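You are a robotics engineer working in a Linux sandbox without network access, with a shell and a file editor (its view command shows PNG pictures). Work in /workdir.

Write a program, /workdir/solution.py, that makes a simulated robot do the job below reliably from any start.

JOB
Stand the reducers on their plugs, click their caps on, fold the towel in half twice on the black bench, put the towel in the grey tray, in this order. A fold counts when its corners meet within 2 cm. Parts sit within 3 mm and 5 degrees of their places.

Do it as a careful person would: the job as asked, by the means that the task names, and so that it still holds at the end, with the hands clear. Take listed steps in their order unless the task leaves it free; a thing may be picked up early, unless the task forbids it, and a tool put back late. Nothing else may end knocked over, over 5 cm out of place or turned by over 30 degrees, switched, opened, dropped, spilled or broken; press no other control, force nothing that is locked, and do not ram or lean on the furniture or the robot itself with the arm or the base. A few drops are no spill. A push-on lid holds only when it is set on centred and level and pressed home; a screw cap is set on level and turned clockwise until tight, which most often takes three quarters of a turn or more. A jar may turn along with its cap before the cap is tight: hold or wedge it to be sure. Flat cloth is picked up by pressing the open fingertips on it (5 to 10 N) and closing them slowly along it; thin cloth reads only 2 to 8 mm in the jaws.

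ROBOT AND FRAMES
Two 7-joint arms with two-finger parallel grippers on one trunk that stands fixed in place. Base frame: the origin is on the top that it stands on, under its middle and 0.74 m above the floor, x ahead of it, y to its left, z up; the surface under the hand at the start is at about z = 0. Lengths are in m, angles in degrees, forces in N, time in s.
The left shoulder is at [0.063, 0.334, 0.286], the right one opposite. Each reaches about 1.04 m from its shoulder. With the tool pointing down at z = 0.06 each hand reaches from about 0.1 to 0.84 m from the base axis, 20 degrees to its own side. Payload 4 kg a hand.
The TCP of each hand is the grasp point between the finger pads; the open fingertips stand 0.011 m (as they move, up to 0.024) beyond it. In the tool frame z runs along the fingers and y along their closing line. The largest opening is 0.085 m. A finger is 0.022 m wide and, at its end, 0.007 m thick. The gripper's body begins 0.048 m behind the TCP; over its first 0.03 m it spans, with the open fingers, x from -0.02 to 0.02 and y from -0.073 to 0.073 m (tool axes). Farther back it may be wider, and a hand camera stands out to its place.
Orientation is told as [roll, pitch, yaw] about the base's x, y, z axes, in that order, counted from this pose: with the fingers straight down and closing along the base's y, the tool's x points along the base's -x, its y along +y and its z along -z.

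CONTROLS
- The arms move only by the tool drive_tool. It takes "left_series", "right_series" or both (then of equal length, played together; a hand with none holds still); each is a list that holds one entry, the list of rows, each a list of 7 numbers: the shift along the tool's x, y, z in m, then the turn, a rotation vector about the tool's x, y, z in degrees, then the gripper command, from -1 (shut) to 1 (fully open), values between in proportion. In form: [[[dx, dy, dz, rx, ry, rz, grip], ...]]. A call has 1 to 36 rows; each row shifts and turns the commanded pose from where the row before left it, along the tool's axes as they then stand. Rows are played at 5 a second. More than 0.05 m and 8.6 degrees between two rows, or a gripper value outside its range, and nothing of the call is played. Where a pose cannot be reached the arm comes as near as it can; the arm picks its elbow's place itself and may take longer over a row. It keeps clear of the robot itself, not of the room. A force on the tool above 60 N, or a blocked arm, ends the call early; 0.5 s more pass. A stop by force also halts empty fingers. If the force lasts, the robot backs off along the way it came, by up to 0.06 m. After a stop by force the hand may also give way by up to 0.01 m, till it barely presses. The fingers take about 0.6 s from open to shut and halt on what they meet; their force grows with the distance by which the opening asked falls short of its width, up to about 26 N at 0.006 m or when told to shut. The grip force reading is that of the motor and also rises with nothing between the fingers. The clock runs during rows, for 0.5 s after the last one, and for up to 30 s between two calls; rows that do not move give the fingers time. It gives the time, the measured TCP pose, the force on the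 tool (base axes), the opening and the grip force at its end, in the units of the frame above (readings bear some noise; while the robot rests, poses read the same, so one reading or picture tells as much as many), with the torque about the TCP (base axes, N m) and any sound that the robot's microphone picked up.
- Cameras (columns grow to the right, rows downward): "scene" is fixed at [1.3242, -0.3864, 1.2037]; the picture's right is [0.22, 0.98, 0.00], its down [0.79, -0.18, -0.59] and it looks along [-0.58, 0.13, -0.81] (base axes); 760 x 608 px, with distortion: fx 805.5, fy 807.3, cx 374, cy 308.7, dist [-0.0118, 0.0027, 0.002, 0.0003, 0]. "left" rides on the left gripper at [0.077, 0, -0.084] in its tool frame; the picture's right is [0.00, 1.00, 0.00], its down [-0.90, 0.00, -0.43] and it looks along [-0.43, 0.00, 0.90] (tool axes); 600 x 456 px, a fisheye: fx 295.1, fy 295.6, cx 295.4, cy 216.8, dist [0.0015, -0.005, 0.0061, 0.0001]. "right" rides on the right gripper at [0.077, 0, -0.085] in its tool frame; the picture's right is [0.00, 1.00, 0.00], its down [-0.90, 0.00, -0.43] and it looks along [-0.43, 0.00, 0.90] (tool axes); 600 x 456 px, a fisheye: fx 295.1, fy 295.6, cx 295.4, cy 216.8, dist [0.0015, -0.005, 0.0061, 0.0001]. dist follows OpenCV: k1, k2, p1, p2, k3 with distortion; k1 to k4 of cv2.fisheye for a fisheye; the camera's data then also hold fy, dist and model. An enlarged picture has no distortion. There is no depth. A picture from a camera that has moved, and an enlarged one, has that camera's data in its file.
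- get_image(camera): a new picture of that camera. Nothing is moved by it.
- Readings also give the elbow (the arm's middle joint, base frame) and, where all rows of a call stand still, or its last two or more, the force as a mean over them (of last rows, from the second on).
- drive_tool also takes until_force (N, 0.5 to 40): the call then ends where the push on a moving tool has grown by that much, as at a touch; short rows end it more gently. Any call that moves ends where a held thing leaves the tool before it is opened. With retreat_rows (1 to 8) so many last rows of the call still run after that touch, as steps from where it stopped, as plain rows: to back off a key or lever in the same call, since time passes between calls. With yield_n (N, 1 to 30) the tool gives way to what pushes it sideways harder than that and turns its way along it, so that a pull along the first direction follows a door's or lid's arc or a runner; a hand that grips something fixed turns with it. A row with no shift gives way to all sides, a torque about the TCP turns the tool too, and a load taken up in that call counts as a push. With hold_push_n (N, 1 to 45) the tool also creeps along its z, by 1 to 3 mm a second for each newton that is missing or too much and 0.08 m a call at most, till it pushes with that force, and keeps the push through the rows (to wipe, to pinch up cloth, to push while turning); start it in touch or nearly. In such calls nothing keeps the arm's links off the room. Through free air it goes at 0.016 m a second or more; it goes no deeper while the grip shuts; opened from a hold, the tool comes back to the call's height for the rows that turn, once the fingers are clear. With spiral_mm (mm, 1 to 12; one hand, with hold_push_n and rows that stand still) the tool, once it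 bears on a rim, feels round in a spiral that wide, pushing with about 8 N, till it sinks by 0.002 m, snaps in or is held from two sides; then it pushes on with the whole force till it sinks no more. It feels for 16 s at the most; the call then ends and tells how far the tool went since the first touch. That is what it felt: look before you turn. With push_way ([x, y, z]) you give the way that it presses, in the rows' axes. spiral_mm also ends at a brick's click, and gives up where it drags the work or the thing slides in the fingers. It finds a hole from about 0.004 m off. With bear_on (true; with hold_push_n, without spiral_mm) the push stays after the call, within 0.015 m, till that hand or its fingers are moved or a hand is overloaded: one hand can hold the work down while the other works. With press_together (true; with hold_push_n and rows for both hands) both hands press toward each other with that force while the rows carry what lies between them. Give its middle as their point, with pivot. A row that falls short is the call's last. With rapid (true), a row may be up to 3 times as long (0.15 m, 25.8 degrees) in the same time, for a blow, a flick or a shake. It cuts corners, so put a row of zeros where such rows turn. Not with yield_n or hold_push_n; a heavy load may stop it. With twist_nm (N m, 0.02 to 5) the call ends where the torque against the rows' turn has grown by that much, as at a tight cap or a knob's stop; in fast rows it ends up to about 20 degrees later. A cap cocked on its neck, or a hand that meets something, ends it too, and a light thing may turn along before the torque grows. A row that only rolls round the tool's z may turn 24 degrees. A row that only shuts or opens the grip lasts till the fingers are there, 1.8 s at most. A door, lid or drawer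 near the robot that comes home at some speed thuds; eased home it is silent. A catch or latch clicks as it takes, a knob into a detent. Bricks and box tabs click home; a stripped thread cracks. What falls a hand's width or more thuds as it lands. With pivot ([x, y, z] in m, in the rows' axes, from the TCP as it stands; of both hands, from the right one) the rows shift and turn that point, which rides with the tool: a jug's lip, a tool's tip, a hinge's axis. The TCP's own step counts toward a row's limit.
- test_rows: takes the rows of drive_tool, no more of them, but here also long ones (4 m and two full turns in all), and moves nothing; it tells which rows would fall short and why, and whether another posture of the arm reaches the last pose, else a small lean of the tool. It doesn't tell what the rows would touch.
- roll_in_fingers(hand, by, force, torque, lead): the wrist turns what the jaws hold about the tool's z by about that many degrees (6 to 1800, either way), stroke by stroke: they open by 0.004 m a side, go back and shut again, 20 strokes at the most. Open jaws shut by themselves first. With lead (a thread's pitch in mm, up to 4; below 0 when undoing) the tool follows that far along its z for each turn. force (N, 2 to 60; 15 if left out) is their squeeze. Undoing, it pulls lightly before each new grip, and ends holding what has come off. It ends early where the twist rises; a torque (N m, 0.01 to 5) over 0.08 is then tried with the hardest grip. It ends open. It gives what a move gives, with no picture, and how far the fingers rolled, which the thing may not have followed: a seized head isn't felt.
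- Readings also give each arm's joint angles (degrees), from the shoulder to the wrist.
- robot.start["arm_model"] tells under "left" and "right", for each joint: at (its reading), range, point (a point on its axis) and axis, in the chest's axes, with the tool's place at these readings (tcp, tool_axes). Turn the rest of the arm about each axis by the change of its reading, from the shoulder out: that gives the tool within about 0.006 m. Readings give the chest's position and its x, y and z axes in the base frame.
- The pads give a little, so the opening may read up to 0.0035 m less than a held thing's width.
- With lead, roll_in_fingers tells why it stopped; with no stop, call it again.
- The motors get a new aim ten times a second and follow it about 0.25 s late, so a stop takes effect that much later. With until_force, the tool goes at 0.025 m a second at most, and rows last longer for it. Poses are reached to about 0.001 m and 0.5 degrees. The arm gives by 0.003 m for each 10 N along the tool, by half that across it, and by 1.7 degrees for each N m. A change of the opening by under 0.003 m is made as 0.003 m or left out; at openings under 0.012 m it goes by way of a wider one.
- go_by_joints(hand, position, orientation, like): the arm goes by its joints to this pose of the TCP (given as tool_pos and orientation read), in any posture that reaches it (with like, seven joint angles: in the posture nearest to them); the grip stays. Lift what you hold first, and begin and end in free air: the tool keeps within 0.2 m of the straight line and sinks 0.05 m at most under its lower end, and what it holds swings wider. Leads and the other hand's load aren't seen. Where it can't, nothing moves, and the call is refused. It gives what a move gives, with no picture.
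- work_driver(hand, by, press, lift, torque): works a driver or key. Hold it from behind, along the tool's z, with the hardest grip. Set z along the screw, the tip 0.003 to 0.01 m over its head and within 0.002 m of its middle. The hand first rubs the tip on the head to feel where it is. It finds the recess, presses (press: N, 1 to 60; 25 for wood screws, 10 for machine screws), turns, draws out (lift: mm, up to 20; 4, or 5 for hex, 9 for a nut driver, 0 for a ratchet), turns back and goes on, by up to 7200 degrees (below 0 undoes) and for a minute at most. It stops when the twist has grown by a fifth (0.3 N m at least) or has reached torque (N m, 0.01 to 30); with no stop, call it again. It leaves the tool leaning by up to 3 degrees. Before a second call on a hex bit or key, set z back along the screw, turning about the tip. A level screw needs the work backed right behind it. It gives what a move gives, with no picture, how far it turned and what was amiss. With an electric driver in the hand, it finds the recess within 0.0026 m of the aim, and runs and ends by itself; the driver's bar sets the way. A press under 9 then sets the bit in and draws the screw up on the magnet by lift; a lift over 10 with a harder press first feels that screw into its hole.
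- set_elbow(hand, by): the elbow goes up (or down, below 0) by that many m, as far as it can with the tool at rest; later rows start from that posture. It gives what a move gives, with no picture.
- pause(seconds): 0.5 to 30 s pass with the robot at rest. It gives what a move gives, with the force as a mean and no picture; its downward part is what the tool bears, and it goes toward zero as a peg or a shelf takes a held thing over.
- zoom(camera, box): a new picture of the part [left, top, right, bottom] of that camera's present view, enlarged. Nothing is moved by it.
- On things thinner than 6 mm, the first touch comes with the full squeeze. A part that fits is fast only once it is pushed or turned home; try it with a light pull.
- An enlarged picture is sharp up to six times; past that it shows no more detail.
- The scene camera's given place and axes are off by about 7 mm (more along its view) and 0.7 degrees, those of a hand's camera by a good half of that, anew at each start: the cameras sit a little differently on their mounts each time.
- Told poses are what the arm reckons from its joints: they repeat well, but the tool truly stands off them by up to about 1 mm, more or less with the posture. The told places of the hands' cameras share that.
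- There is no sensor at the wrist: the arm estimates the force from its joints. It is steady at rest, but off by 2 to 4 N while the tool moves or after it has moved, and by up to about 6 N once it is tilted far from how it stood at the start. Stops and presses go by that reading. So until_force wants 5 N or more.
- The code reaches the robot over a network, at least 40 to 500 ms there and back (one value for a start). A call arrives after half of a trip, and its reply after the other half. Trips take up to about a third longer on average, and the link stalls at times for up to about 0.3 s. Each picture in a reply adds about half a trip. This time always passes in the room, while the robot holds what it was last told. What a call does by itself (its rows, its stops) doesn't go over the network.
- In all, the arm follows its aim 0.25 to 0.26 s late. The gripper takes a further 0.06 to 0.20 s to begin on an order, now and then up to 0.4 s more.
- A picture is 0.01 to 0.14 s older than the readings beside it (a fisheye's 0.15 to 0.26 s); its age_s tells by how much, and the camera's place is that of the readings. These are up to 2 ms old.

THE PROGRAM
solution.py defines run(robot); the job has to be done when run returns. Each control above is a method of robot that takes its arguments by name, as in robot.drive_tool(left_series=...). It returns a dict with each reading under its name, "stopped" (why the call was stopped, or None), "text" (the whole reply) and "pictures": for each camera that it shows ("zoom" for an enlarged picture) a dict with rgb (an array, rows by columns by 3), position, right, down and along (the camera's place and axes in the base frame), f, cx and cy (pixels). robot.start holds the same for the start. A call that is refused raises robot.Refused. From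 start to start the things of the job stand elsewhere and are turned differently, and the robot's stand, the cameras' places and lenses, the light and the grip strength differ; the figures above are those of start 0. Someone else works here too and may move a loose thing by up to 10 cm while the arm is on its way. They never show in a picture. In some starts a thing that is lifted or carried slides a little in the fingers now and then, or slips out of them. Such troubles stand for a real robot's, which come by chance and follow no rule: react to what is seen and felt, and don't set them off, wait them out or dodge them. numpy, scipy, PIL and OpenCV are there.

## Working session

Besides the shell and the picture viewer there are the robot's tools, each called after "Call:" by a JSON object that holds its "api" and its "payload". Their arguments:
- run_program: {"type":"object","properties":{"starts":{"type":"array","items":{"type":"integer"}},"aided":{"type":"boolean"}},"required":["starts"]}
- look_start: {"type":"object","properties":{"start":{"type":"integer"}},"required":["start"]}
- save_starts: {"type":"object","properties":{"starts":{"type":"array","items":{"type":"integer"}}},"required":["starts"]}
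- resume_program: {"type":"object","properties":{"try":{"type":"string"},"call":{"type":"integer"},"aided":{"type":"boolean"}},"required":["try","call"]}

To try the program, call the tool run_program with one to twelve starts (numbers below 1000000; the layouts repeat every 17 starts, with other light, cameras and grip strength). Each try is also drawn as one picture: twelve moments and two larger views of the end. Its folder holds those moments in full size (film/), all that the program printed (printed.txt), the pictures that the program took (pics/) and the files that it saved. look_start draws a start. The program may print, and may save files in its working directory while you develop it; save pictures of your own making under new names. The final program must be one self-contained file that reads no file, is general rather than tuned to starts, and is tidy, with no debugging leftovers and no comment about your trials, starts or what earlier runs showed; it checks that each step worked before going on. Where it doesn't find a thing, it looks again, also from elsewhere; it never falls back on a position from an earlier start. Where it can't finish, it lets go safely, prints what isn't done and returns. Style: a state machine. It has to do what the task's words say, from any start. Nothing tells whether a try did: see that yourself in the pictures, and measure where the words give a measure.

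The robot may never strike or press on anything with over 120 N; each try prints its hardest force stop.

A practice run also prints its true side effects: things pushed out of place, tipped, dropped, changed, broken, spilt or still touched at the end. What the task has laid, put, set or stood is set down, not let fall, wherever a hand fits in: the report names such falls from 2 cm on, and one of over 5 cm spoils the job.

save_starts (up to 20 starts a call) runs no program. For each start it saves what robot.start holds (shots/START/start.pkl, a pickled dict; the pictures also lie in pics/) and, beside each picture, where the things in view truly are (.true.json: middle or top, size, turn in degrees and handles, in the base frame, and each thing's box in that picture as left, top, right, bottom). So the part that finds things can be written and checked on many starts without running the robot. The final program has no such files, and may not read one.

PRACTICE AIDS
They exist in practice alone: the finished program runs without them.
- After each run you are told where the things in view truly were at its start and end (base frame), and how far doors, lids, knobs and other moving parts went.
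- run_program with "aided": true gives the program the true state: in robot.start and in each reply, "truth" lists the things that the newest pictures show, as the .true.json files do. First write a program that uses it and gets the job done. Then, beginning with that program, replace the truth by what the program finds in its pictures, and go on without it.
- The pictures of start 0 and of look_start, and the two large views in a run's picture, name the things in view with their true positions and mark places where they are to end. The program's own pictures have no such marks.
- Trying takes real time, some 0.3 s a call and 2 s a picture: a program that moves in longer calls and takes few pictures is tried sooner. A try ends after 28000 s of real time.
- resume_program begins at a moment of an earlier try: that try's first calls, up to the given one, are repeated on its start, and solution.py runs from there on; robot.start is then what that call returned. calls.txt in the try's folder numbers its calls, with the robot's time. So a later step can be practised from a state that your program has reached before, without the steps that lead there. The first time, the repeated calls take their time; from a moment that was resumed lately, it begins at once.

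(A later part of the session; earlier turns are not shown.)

```bash
cd /workdir; ls; ls dev dev/src; wc -l dev/src/*; cat build.sh dev/build.sh 2>/dev/null; cat dev/src/00_head.py dev/src/05_dbg.py dev/src/10_view.py
```

```text
dev
pics
runs
shots
solution.py
start0
view
dev:
base.py
build.sh
cam0.py
crop.py
e1.py
e10.py
e11.py
e12.py
e13.py
e14.py
e15.py
e16.py
e17.py
e18.py
e2.py
e3.py
e4.py
e5.py
e6.py
e7.py
e8.py
e9.py
exp_fit.py
geo_fit.py
hx.py
last.sh
lib.py
src
t_find.py
t_green.py
t_out.py
tile.py
x.pkl

dev/src:
00_head.py
05_dbg.py
10_view.py
20_things.py
25_cloth.py
30_body.py
40_fit.py
  105 dev/src/00_head.py
    9 dev/src/05_dbg.py
  218 dev/src/10_view.py
  257 dev/src/20_things.py
   89 dev/src/25_cloth.py
  232 dev/src/30_body.py
  207 dev/src/40_fit.py
 1117 total
#!/bin/bash
cd /workdir; cat dev/src/[0-8]*.py "$@" > solution.py; python3 -c "import ast;ast.parse(open('solution.py').read())"
"""Fits reducers and dust caps on their plate, then folds the towel twice and lays it in the tray.

Lengths are in metres, angles in degrees and places in the robot's base frame. A pose of a hand is
[x, y, z, yaw, lean, side]: the TCP, its turn about the vertical, and its tilt about the closing
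line (lean) and across it (side).
"""
import itertools
from dataclasses import dataclass, field

import cv2
import numpy as np
from scipy import ndimage
from scipy.optimize import least_squares, minimize
from scipy.spatial.transform import Rotation

HANDS = ("left", "right")
UP = np.array([0.0, 0.0, 1.0])
TOOL_DOWN = np.diag([-1.0, 1.0, -1.0])
OPEN = 0.085


class Trouble(Exception):
    """A step has not worked; the state machine decides how to go on."""


# ---------------------------------------------------------------- geometry

def norm(v):
    return np.linalg.norm(v, axis=-1)


def unit(v):
    v = np.asarray(v, float)
    return v / np.maximum(norm(v), 1e-9)[..., None]


def heading(degrees):
    angle = np.radians(degrees)
    return np.stack([np.cos(angle), np.sin(angle)], -1)


def bearing(v):
    v = np.asarray(v, float)
    return np.degrees(np.arctan2(v[..., 1], v[..., 0]))


def across(v):
    """The plane vector turned by a quarter turn to the left."""
    v = np.asarray(v, float)
    return np.stack([-v[..., 1], v[..., 0]], -1)


def wrap(degrees):
    return (degrees + 180.0) % 360.0 - 180.0


def at_height(xy, z):
    xy = np.asarray(xy, float)[..., :2]
    return np.concatenate([xy, np.broadcast_to(z, xy.shape[:-1])[..., None]], -1)


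def grid(*axes):
    return np.stack(np.meshgrid(*axes, indexing="ij"), -1)


def ring(count):
    return heading(np.arange(count) * 360.0 / count)


def tool_axes(pose):
    """The tool's axes, as columns, of one pose or an array of them."""
    pose = np.asarray(pose, float)
    flat = pose.reshape(-1, 6)
    turn = Rotation.from_rotvec(flat[:, 3:4] * UP, degrees=True).as_matrix()
    tilt = Rotation.from_rotvec(flat[:, [5, 4, 3]] * [1, 1, 0], degrees=True).as_matrix()
    return (turn @ TOOL_DOWN @ tilt).reshape(pose.shape[:-1] + (3, 3))


def tool_angles(axes):
    """Yaw, lean and side of a tool with these axes."""
    whole = Rotation.from_matrix(TOOL_DOWN @ axes)
    quat = whole.as_quat()
    twist = 2 * np.arctan2(quat[2], quat[3])
    side, lean, _ = (Rotation.from_rotvec(-twist * UP) * whole).as_rotvec(degrees=True)
    return np.array([wrap(-np.degrees(twist)), lean, side])


def shifted(pose, by):
    pose = np.array(pose, float)
    pose[..., :len(by)] += by
    return pose


def raised(pose, z):
    pose = np.array(pose, float)
    pose[..., 2] = z
    return pose


def tip_reach(width):
    """How far the fingertips stand beyond the TCP at this opening."""
    return np.interp(width, [0, 0.018, 0.035, 0.046, 0.055, 0.07, 0.085],
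                     [0.0239, 0.0242, 0.0232, 0.0217, 0.02, 0.0162, 0.0106])


def dbg(*args):
    def fmt(a):
        if isinstance(a, (list, tuple)): return '[' + ' '.join(fmt(b) for b in a) + ']'
        if isinstance(a, np.ndarray): return fmt(a.tolist()) if a.ndim else fmt(a.item())
        if isinstance(a, (float, np.floating)): return ('%.3f' if abs(a) < 1 else '%.1f') % a
        return str(a)
    with open('dbg.txt', 'a') as f: f.write(' '.join(fmt(a) for a in args) + '\n')


# ---------------------------------------------------------------- pictures

class View:
    """A picture, its camera and the colour measures that the finders work on."""

    def __init__(self, picture, camera, tool=None):
        self.camera = camera
        self.tool = tool
        self.rgb = picture["rgb"]
        self.told_place = np.array(picture["position"], float)
        u, _, vt = np.linalg.svd(np.array([picture[k] for k in ("right", "down", "along")], float))
        self.told_axes = u @ vt
        self.focal = np.array([picture["f"], picture.get("fy", picture["f"])])
        self.centre = np.array([picture["cx"], picture["cy"]])
        self.fisheye = picture.get("model") == "fisheye"
        self.dist = np.array(picture.get("dist", np.zeros(5)), float)
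        self.mount(np.zeros(6))
        self.clear = self._clear_part()
        self._measure_colours()

    def mount(self, error):
        """Correct the told camera by a shift and a turn in its own axes."""
        self.place = self.told_place + error[:3] @ self.told_axes
        self.axes = cv2.Rodrigues(np.array(error[3:], float))[0].T @ self.told_axes
        return self

    def _bent(self, q):
        """Where the lens puts the camera-frame directions q, in focal lengths."""
        k = self.dist
        if self.fisheye:
            radius = np.hypot(q[..., 0], q[..., 1]) + 1e-12
            angle = np.arctan2(radius, q[..., 2])
            bend = np.polyval([k[3], k[2], k[1], k[0], 1], np.minimum(angle, 1.4) ** 2)
            return q[..., :2] * (angle * bend / radius)[..., None]
        depth = np.maximum(q[..., 2], 1e-3)
        x, y = q[..., 0] / depth, q[..., 1] / depth
        r2 = np.minimum(x * x + y * y, 3.0)
        bend = np.polyval([k[4], k[1], k[0], 1], r2)
        return np.stack([x * bend + 2 * k[2] * x * y + k[3] * (r2 + 2 * x * x),
                         y * bend + k[2] * (r2 + 2 * y * y) + 2 * k[3] * x * y], -1)

    def project(self, points):
        return self._bent((np.asarray(points, float) - self.place) @ self.axes.T) * self.focal + self.centre

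    def rays(self, pixels):
        wanted = (np.asarray(pixels, float) - self.centre) / self.focal
        guess = wanted
        for _ in range(4):
            if self.fisheye:
                angle = norm(guess)
                q = at_height(unit(guess) * np.sin(angle)[..., None], np.cos(angle))
            else:
                q = at_height(guess, 1.0)
            guess = guess + wanted - self._bent(q)
        return unit(q) @ self.axes

    def on_level(self, pixels, z):
        """Where the rays of these pixels meet the level z."""
        rays = self.rays(pixels)
        return (self.place + rays * ((z - self.place[2]) / np.minimum(rays[..., 2], -0.02))[..., None])[..., :2]

    def read(self, image, pixels, outside=0.0):
        """The image's values at these pixels."""
        pixels = np.asarray(pixels, float)
        flat = pixels.reshape(-1, 2).T[::-1]
        return ndimage.map_coordinates(image, flat, output=np.float32, order=1, cval=outside).reshape(pixels.shape[:-1])

    def shows(self, points):
        return self.read(self.clear, self.project(points)) > 0.99

    def pixel_size(self, point):
        return norm(point - self.place) / self.focal[0]

    def _clear_part(self):
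        """Ones where the picture shows the room, zeros at its border and on the camera's own hand."""
        clear = np.zeros(self.rgb.shape[:2], np.uint8)
        clear[3:-3, 3:-3] = 1
        if self.fisheye:
            rows, columns = np.indices(clear.shape)
            clear[np.hypot(columns - self.centre[0], rows - self.centre[1]) > 1.03 * self.focal[0]] = 0
        if self.tool is not None:
            place, axes, width = self.tool
            gap, tip = width / 2, tip_reach(width)
            pad = [(gap - 0.002, tip + 0.003), (gap + 0.010, tip + 0.003), (gap + 0.016, tip - 0.04), (gap - 0.002, tip - 0.04)]
            link = [(gap - 0.001, tip - 0.042), (gap + 0.03, tip - 0.036), (gap / 2 + 0.055, -0.08), (gap / 2, -0.075)]
            palm = [(0.0, -0.06), (0.03, -0.06), (0.06, -0.12), (0.0, -0.12)]
            for sign, (outline, half) in itertools.product((-1, 1), ((pad, 0.014), (link, 0.02), (palm, 0.022))):
                corners = np.array([(x, sign * y, z) for y, z in outline for x in (-half, half)])
                hull = cv2.convexHull(self.project(place + corners @ axes.T).round().astype(np.int32))
                cv2.fillConvexPoly(clear, hull, 0)
        return clear

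    def _measure_colours(self):
        """Brightness and four colour measures, free of the picture's colour cast."""
        rgb = cv2.GaussianBlur(self.rgb.astype(np.float32), (0, 0), 0.6) + 6
        some = rgb[::4, ::4][self.clear[::4, ::4] > 0]
        some = some[(some.min(1) > 35) & (some.max(1) < 250)]
        shares = some / some.mean(1, keepdims=True)
        grey = np.ones(3)
        for spread in (0.2, 0.1, 0.05):
            near = shares[norm(shares - grey) < spread]
            grey = np.median(near, 0) if len(near) > 50 else grey
        r, g, b = np.moveaxis(rgb / grey.astype(np.float32), -1, 0)
        self.bright = (r + g + b) / 3
        level = self.bright + 15
        self.colours = {"red": (r - g - np.maximum(g - b, 0)) / level,
                        "yellow": (np.minimum(r, g) - b - np.abs(r - g) / 2) / level,
                        "green": (g - np.maximum(r, b - 0.3 * np.maximum(b - r, 0))) / level,
                        "blue": (b - np.maximum(r, 2 * g - b)) / level,
                        "pale": (r - b) / level,
                        "bright": np.log(level)}


class Plan:
    """A grid on the bench, on which pictures are laid out as seen from above."""

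    def __init__(self, low, high, step):
        self.low, self.step = np.array(low, float), step
        self.places = grid(np.arange(low[0], high[0], step), np.arange(low[1], high[1], step))

    @classmethod
    def around(cls, middle, half, step):
        return cls(np.array(middle[:2]) - half, np.array(middle[:2]) + half, step)

    def lay(self, view, z, *images):
        pixels = view.project(at_height(self.places, z)).astype(np.float32)
        return [cv2.remap(np.asarray(image, np.float32), pixels, None, cv2.INTER_LINEAR) for image in images]

    def place(self, cells):
        return self.low + np.asarray(cells, float) * self.step

    def cell(self, places):
        return (np.asarray(places, float)[..., :2] - self.low) / self.step

    def read(self, image, places, outside=0.0):
        cells = self.cell(places)
        values = ndimage.map_coordinates(image, cells.reshape(-1, 2).T, output=np.float32, order=1, cval=outside)
        return values.reshape(cells.shape[:-1])

    def peaks(self, score, least, apart):
        size = 2 * int(apart / self.step) + 1
        tops = (score >= cv2.dilate(score, np.ones((size, size), np.uint8))) & (score > least)
        return sorted(((float(score[tuple(c)]), self.place(c)) for c in np.argwhere(tops)), key=lambda peak: -peak[0])

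    def ring_match(self, image, valid, radius, sign, soft):
        """For every cell, the share of a circle round it along which the image has an edge.

        The sign is 1 for a rise outward, -1 for a fall and 0 for either; soft is the
        slope per cell that counts as half an edge.
        """
        slopes = [cv2.Sobel(image, cv2.CV_32F, dx, dy, scale=0.125) for dx, dy in ((0, 1), (1, 0))]
        size = np.hypot(*slopes)
        gx, gy = (slope * (valid > 0.99) / (size + soft) for slope in slopes)
        reach = int(radius / self.step) + 3
        offsets = grid(*[np.arange(-reach, reach + 1.0)] * 2)
        weight = np.exp(-0.5 * ((norm(offsets) - radius / self.step) / 0.7) ** 2)
        nx, ny = np.moveaxis(unit(offsets), -1, 0)
        if sign:
            terms = ((gx, sign * nx), (gy, sign * ny))
        else:
            scale = 1 / np.maximum(np.hypot(gx, gy), 1e-6)
            terms = (((gx * gx - gy * gy) * scale, nx * nx - ny * ny), (2 * gx * gy * scale, 2 * nx * ny))
        return sum(cv2.filter2D(part.astype(np.float32), -1, kernel * weight / weight.sum()) for part, kernel in terms)


@dataclass
class Edges:
    """Points of a model's outline, and the edges that a picture shows beside them."""
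    view: View
    points: np.ndarray
    normals: np.ndarray
    pixels: np.ndarray
    sought: int

    def misses(self, points):
        """Pixels by which the model's points miss their edges when they stand at these places."""
        return np.sum((self.view.project(points) - self.pixels) * self.normals, -1)


def find_edges(view, measure, sign, points, places, normals, reach):
    """Seek an edge of a colour measure within reach pixels of each model point, along its normal."""
    steps = np.arange(-reach - 1.5, reach + 1.6, 0.5)
    start = view.project(places)
    line = start[:, None] + normals[:, None] * steps[:, None]
    visible = view.read(view.clear, line).min(1) > 0.99
    slope = ndimage.gaussian_filter1d(view.read(view.colours[measure], line), 1.3, axis=1, order=1)
    slope = slope * sign if sign else np.abs(slope)
    best = 2 + (slope * np.exp(-0.5 * (steps / (1.2 * reach)) ** 2))[:, 2:-2].argmax(1)
    before, top, after = (slope[np.arange(len(best)), best + k] for k in (-1, 0, 1))
    offset = steps[best] + np.clip(0.25 * (before - after) / np.minimum(before - 2 * top + after, -1e-9), -0.5, 0.5)
    good = visible & (top > 0.012) & (np.abs(offset) < reach)
    return Edges(view, points[good], normals[good], (start + normals * offset[:, None])[good], int(visible.sum()))


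def round_outline(view, circles, foot, axes):
    """Points and normals of the outline of a round body, given by (radius, height) circles."""
    points = np.concatenate([at_height(radius * ring(96), height) for radius, height in circles])
    normals = ring(40)
    return points[np.argmax(view.project(foot + points @ axes.T) @ normals.T, 0)], normals


def fit_edges(edges, placed, guess, spread):
    """The parameters that lay the outlines on their edges, and the share of the outlines that then fits.

    placed(parameters, points) tells where model points stand; spread is how far each
    parameter is expected to lie from the guess.
    """
    guess, spread = np.asarray(guess, float), np.asarray(spread, float)

    def misses(parameters):
        return np.concatenate([e.misses(placed(parameters, e.points)) for e in edges])

    steps = least_squares(lambda s: np.r_[misses(guess + s * spread), 0.5 * s], np.zeros(len(guess)),
                          loss="soft_l1", f_scale=0.4, max_nfev=20).x
    found = guess + steps * spread
    return found, np.sum(np.abs(misses(found)) < 1.2) / max(sum(e.sought for e in edges), 30)
```

```bash
cd /workdir; cat dev/src/20_things.py dev/src/25_cloth.py
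```

```text
# ---------------------------------------------------------------- the rigid things

@dataclass(frozen=True)
class Kind:
    """A round thing. Each outline is a colour measure, its sign outward, and (radius, height) circles."""
    name: str
    size: str
    radius: float
    height: float
    grip_width: float
    grip_height: float
    outlines: tuple
    colour: str = ""


def reducer_kind(size, foot, top, bore, height):
    outlines = (("bright", 0, ((top, height),)), ("bright", 1, ((bore, height),)), ("bright", -1, ((foot, 0.003),)))
    return Kind(f"{size} reducer", size, foot, height, 2 * top, height - 0.016, outlines)


def cap_kind(size, colour, radius):
    outlines = ((colour, -1, ((radius, 0.0), (radius, 0.0115))),)
    return Kind(f"{colour} cap", size, radius, 0.012, 2 * radius, 0.002, outlines, colour)


def plug_kind(size, radius):
    outlines = (("pale", -1, ((radius, 0.0), (radius, 0.0085), (radius - 0.0028, 0.012))),)
    return Kind(f"{size} plug", size, radius, 0.012, 0.0, 0.0, outlines)


REDUCERS = {"large": reducer_kind("large", 0.0275, 0.0198, 0.0118, 0.045),
            "small": reducer_kind("small", 0.020, 0.0148, 0.0078, 0.040)}
CAPS = {"large": cap_kind("large", "red", 0.023), "small": cap_kind("small", "yellow", 0.0182)}
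PLUGS = {"large": plug_kind("large", 0.0195), "small": plug_kind("small", 0.0115)}
PLATE_TOP = 0.012
PLATE_HALF = np.array([0.114, 0.070])
SEATS = [(size, np.array([x, y])) for size, y in (("large", -0.036), ("small", 0.036)) for x in (-0.075, 0.0, 0.075)]
LEAFLET_HALF = np.array([0.21, 0.0965])
LEAFLET_SLOPE = np.array([-0.134, 0.265])
BENCH_PART = ((0.0, -1.1), (1.1, 0.35))


@dataclass
class Part:
    kind: Kind
    place: np.ndarray
    score: float = 0.0


def on_bench(pose, local):
    """Plane points of a thing that stands at [x, y, yaw], in the base frame."""
    pose, local = np.asarray(pose, float), np.asarray(local, float)
    ahead = heading(pose[..., 2])
    return pose[..., :2] + local[..., :1] * ahead + local[..., 1:2] * across(ahead)


def in_frame(pose, places):
    """Base-frame places in the frame of a thing that stands at [x, y, yaw]."""
    offset, ahead = np.asarray(places, float)[..., :2] - pose[:2], heading(pose[2])
    return np.stack([offset @ ahead, offset @ across(ahead)], -1)


def kind_edges(view, kind, foot, reach, axes=np.eye(3), outlines=None):
    """The edges of a round thing whose foot is about at this place."""
    found = []
    for measure, sign, circles in outlines or kind.outlines:
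        points, normals = round_outline(view, circles, foot, axes)
        if kind in REDUCERS.values() and circles[0][1] < kind.height / 2:
            eye = (view.place - foot) @ axes
            hidden = np.zeros(len(points), bool)
            for radius, height in ((kind.grip_width / 2, kind.height), (0.8 * kind.radius, 0.016)):
                crossing = points + (eye - points) * (height - points[:, 2:]) / (eye[2] - points[:, 2:])
                hidden |= norm(crossing[:, :2]) < radius + 0.002
            points, normals = points[~hidden], normals[~hidden]
        if len(points):
            found.append(find_edges(view, measure, sign, points, foot + points @ axes.T, normals, reach))
    return found


def measure_upright(view, kind, place, level=0.0, doubt=0.004):
    """The exact place of an upright round thing that stands near this one, and how well it fits."""
    fit = 0.0
    for reach in (max(doubt / view.pixel_size(at_height(place, level)), 2.5), 2.5, 2.0):
        edges = kind_edges(view, kind, at_height(place, level), reach)
        place, fit = fit_edges(edges, lambda xy, points: points + at_height(xy, level), place, [0.01, 0.01])
    return place, fit


def upright_score(view, plan, kind, level=0.0):
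    """For each cell, how much the picture looks as if such a thing stood there."""
    blur = max(0.6, 0.4 * plan.step / view.pixel_size(at_height(plan.places.mean((0, 1)), 0.0)))
    scores = []
    for measure, sign, circles in kind.outlines:
        radius, height = np.mean(circles, 0)
        image, valid = plan.lay(view, level + height, cv2.GaussianBlur(view.colours[measure], (0, 0), blur), view.clear)
        scores.append(np.maximum(plan.ring_match(image, valid, radius, sign, 0.02), 0.0))
    return np.prod(scores, 0) ** (1 / len(scores))


def find_parts(view, kinds, plan):
    """The upright reducers and caps of these kinds that the picture shows on the bench."""
    found = []
    for kind in kinds:
        for score, place in plan.peaks(upright_score(view, plan, kind), 0.4, 0.015)[:8]:
            if kind.colour:
                inside = view.read(view.colours[kind.colour], view.project(at_height(place + 0.6 * kind.radius * ring(8), 0.008)))
                if np.median(inside) < 0.12:
                    continue
            place, fit = measure_upright(view, kind, place, doubt=0.003)
            if score * fit > 0.4:
                found.append(Part(kind, place, score * fit))
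    kept = []
    for part in sorted(found, key=lambda p: -p.score):
        if all(norm(part.place - other.place) > 0.03 for other in kept):
            kept.append(part)
    return kept


def seat_place(plate, index):
    return on_bench(plate, SEATS[index][1])


def find_plate(view):
    """[x, y, yaw] of the blue plate, from its six plugs, or None."""
    plan = Plan(*BENCH_PART, 0.002)
    matches = {size: cv2.GaussianBlur(upright_score(view, plan, kind, PLATE_TOP), (0, 0), 1.0) for size, kind in PLUGS.items()}
    blue = plan.lay(view, PLATE_TOP, view.colours["blue"])[0]
    between = np.array([(x, y) for x in (-0.04, 0.04) for y in (-0.05, 0.0, 0.05)])
    best, plate = 0.25, None
    for _, middle in plan.peaks(matches["large"], 0.2, 0.02)[:30]:
        yaws = np.arange(0.0, 360.0, 1.5)
        poses = np.c_[middle - SEATS[1][1][1] * across(heading(yaws)), yaws]
        score = np.mean([plan.read(matches[size], on_bench(poses, local)) for size, local in SEATS], 0)
        score *= np.mean(plan.read(blue, on_bench(poses[:, None], between)) > 0.08, 1)
        if score.max() > best:
            best, plate = score.max(), poses[score.argmax()]
    return plate


def plug_edges(view, plate, reach, seats=range(len(SEATS))):
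    """The edges of the bare plugs, with their model points in the plate's frame."""
    axes = Rotation.from_euler("z", plate[2], degrees=True).as_matrix()
    found = []
    for index in seats:
        size, local = SEATS[index]
        edges = kind_edges(view, PLUGS[size], at_height(seat_place(plate, index), PLATE_TOP), reach, axes)[0]
        edges.points = edges.points + at_height(local, PLATE_TOP)
        found.append(edges)
    return found


def on_plate(plate, points):
    return at_height(on_bench(plate, points), points[:, 2])


def measure_plate(view, plate, seats=range(len(SEATS))):
    fit = 0.0
    for reach in (5.0, 3.0, 2.0):
        plate, fit = fit_edges(plug_edges(view, plate, reach, seats), on_plate, plate, [0.01, 0.01, 2.0])
    return plate, fit


def calibrate_on_plate(views, plates):
    """The error of a hand camera's mount, the plate's pose and the fit, from views of the plugs from several sides."""
    spread = np.array([0.004] * 3 + [0.008] * 3 + [0.01, 0.01, 1.0])
    guess, steps = np.r_[np.zeros(6), plates[-1]], np.zeros(9)

    def misses(steps):
        values = guess + steps * spread
        for view in views:
            view.mount(values[:6])
        return np.concatenate([e.misses(on_plate(values[6:], e.points)) for e in edges] + [3 * steps])

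    for reach in (7.0, 3.0, 2.0):
        edges = [e for view, plate in zip(views, plates) for e in plug_edges(view, plate, reach)]
        steps = least_squares(misses, steps, loss="soft_l1", f_scale=0.6).x
        fit = np.sum(np.abs(misses(steps)) < 1.2) / sum(e.sought for e in edges)
        values = guess + steps * spread
        plates = [values[6:]] * len(views)
    return values[:6], values[6:], fit


def calibrate_on_parts(view, seen, known):
    """The error of a camera's mount, from where its picture shows things whose places are known."""
    def middles(parts):
        return np.array([at_height(p.place, 0.7 * p.kind.height) for p in parts])

    offsets = [k.place - s.place for s in seen for k in known if s.kind == k.kind and norm(k.place - s.place) < 0.07]
    if len(offsets) < 3:
        return None
    shift = max(offsets, key=lambda o: sum(norm(o - other) < 0.012 for other in offsets))
    pairs = [(s, k) for s in seen for k in known if s.kind == k.kind and norm(k.place - s.place - shift) < 0.02]
    if len(pairs) < 3:
        return None
    pixels = view.project(middles([s for s, _ in pairs]))
    points = middles([k for _, k in pairs])
    spread = np.array([0.004] * 3 + [0.008] * 3) * (1 if view.fisheye else 2)
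    steps = least_squares(lambda s: np.r_[(view.mount(s * spread).project(points) - pixels).ravel(), 0.5 * s],
                          np.zeros(6), loss="soft_l1", f_scale=0.7).x
    return steps * spread


def measure_held(view, kind, foot):
    """Where the foot of a held part is, by how much the part has swung about the closing line, and the fit."""
    axes = view.tool[1]

    def swung(angle):
        return Rotation.from_rotvec(axes[:, 1] * angle, degrees=True).as_matrix()

    def placed(values, points):
        return foot + kind.height * UP + values[:3] + (points - kind.height * UP) @ swung(values[3]).T

    values, fit = np.zeros(4), 0.0
    for reach in (9.0, 5.0, 3.0, 2.0):
        edges = kind_edges(view, kind, placed(values, np.zeros(3)), reach, swung(values[3]))
        values, fit = fit_edges(edges, placed, values, [0.004, 0.004, 0.001 if kind.colour else 0.004, 0.3 if kind.colour else 4.0])
    return placed(values, np.zeros(3)), values[3], fit


def leaflet_points(leaflet, along, up):
    """Points of the leaflet's face, by their distance along its foot and their share of its height."""
    local = np.stack([along, -LEAFLET_HALF[1] - LEAFLET_SLOPE[0] * up], -1)
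    places = on_bench(leaflet, local)
    return at_height(places, LEAFLET_SLOPE[1] * up)


def find_leaflet(view):
    """[x, y, yaw] of the standing leaflet, from its light sheet and its dark blue panel, and how well it fits."""
    bench = np.percentile(view.colours["bright"][view.clear > 0], 25)
    paper = np.clip((view.colours["bright"] - bench - 0.15) / 0.25, 0, 1) * (np.abs(view.colours["pale"]) < 0.2)
    panel = np.clip(view.colours["blue"] / 0.15, 0, 1)
    spots = np.clip(np.maximum(view.colours["red"], view.colours["yellow"]) / 0.2, 0, 1)
    marks = [(paper, grid(np.linspace(-0.195, 0.195, 9), [0.035, 0.5]), 1.0),
             (paper, grid([-0.2, -0.1, 0.04, 0.2], [0.1, 0.25, 0.4]), 1.0),
             (paper, grid(np.linspace(-0.195, 0.195, 9), [-0.04]), -1.0),
             (panel, grid([0.062, 0.102, 0.146, 0.187], [0.1, 0.21, 0.355]), 1.5),
             (spots, grid([0.081, 0.124, 0.167], [0.14, 0.29]), 1.0)]

    def score(poses, blur):
        total = 0.0
        for image, where, weight in marks:
            where = where.reshape(-1, 2)
            pixels = view.project(leaflet_points(poses[:, None], where[:, 0], where[:, 1]))
            total = total + weight * view.read(cv2.GaussianBlur(image.astype(np.float32), (0, 0), blur), pixels).mean(1)
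        return total

    poses = grid(np.arange(-0.2, 0.8, 0.016), np.arange(-1.0, 0.0, 0.016), np.arange(30.0, 200.0, 6.0)).reshape(-1, 3)
    first = view.read(cv2.GaussianBlur(panel, (0, 0), 5), view.project(leaflet_points(poses, np.array(0.124), np.array(0.22))))
    poses = poses[first > 0.15]
    if not len(poses):
        return None, 0.0
    near = grid(*[np.linspace(-0.012, 0.012, 7)] * 2, np.linspace(-4, 4, 7)).reshape(-1, 3)
    poses = (poses[np.argsort(-score(poses, 3.0))[:12], None] + near).reshape(-1, 3)
    scores = score(poses, 1.0)
    return poses[scores.argmax()], float(scores.max())


# ---------------------------------------------------------------- the towel's outline

TOWEL = np.array([0.386, 0.292])


@dataclass
class Tip:
    """A point at which the towel's outline turns; its flaw is small where it looks like a flat corner."""
    place: np.ndarray
    inward: np.ndarray
    flaw: float


def fit_line(points):
    """A point and the direction of the line through these points."""
    line = cv2.fitLine(np.float32(points) * 1000, cv2.DIST_HUBER, 1.0, 0.01, 0.01).ravel().astype(float)
    return line[2:] / 1000, line[:2] * np.sign(line[:2] @ (points[-1] - points[0]))


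def crossing(first, second):
    (a, along_a), (b, along_b) = first, second
    slant = along_a @ across(along_b)
    return a + along_a * ((b - a) @ across(along_b)) / (slant if abs(slant) > 0.05 else 0.05)


class Outline:
    """The towel as a picture shows it from above: points round it, counterclockwise and one STEP apart."""
    STEP = 0.002

    def __init__(self, view, points, hidden):
        self.view, self.points, self.hidden = view, points, hidden
        self.area = cv2.contourArea(np.float32(points))
        self.middle = (points.min(0) + points.max(0)) / 2

    @classmethod
    def find(cls, view, level=0.003):
        green = view.colours["green"]
        excess = cv2.GaussianBlur((green * (view.bright + 15)).astype(np.float32), (0, 0), 0.5)
        share = excess / np.maximum(cv2.dilate(excess, np.ones((5, 5), np.uint8)), 4.0)
        plan = Plan((-0.15, -0.95), (1.0, 0.45), 0.001)
        green, share, clear = plan.lay(view, level, green, share, view.clear)
        cloth = cv2.morphologyEx(np.uint8((green > 0.045) & (share > 0.45) & (clear > 0.99)), cv2.MORPH_CLOSE, np.ones((5, 5), np.uint8))
        labels, count = ndimage.label(cloth)
        sure = np.bincount(labels[green > 0.12], minlength=count + 2)[1:]
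        if sure.max() * plan.step ** 2 < 0.002:
            return None
        border = max(cv2.findContours(np.uint8(labels == 1 + sure.argmax()), cv2.RETR_EXTERNAL, cv2.CHAIN_APPROX_NONE)[0], key=len)
        border = ndimage.gaussian_filter1d(plan.place(border[:, 0, ::-1]), 1.5, axis=0, mode="wrap")
        if cv2.contourArea(np.float32(border), oriented=True) < 0:
            border = border[::-1]
        length = np.r_[0, np.cumsum(norm(np.diff(border, axis=0)))]
        points = np.stack([np.interp(np.arange(0, length[-1], cls.STEP), length, axis) for axis in border.T], -1)
        return cls(view, points, plan.read(cv2.erode(clear, np.ones((9, 9), np.uint8)), points) < 0.99)

    def stretch(self, index, near, far):
        """The points from near to far along the outline from this one; backward where these are negative."""
        steps = np.arange(round(abs(near) / self.STEP), round(abs(far) / self.STEP) + 1)
        return self.points[(index + int(np.sign(far)) * steps) % len(self.points)]

    def covers(self, places):
        """How far inside the outline these places lie."""
        border = np.float32(self.points * 1000)
        return np.array([cv2.pointPolygonTest(border, (1000 * x, 1000 * y), True) for x, y in np.reshape(places, (-1, 2))]) / 1000

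    def tips(self):
        """The outline's tips, the most corner-like first."""
        span = int(0.024 / self.STEP)
        ahead, behind = (unit(np.roll(self.points, shift, 0) - self.points) for shift in (-span, span))
        angle = (bearing(behind) - bearing(ahead)) % 360
        tips = []
        for index in np.flatnonzero((angle < 140) & (angle <= ndimage.minimum_filter1d(angle, 2 * span, mode="wrap")) & ~self.hidden):
            sides = [self.stretch(index, 0.008, far) for far in (0.05, -0.05)]
            lines = [fit_line(side) for side in sides]
            bent = max(np.abs((side - point) @ across(along)).max() for side, (point, along) in zip(sides, lines))
            square = abs((bearing(lines[1][1]) - bearing(lines[0][1])) % 360 - 90)
            blunt = norm(crossing(*lines) - self.points[index])
            flaw = square / 15 + bent / 0.004 + max(blunt - 0.003, 0) / 0.006
            tips.append(Tip(self.points[index], unit(ahead[index] + behind[index]), float(flaw)))
        return sorted(tips, key=lambda tip: tip.flaw)

    def corners(self):
        """The corners of the quadrangle that the outline follows, with a long side first, and how far it strays from it."""
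        box = cv2.boxPoints(cv2.minAreaRect(np.float32(self.points * 1000))).astype(float) / 1000
        nearest = np.sort(norm(self.points - box[:, None]).argmin(1))
        corners = np.array([crossing(fit_line(self.stretch(i, 0.016, 0.08)), fit_line(self.stretch(i, -0.016, -0.08))) for i in nearest])
        sides = np.roll(corners, -1, 0) - corners
        inside = np.sum((self.points[:, None] - corners) * across(unit(sides)), -1).min(1)
        first = int(norm(sides)[1::2].sum() > norm(sides)[::2].sum())
        return np.roll(corners, -first, 0), np.abs(inside).max()
```

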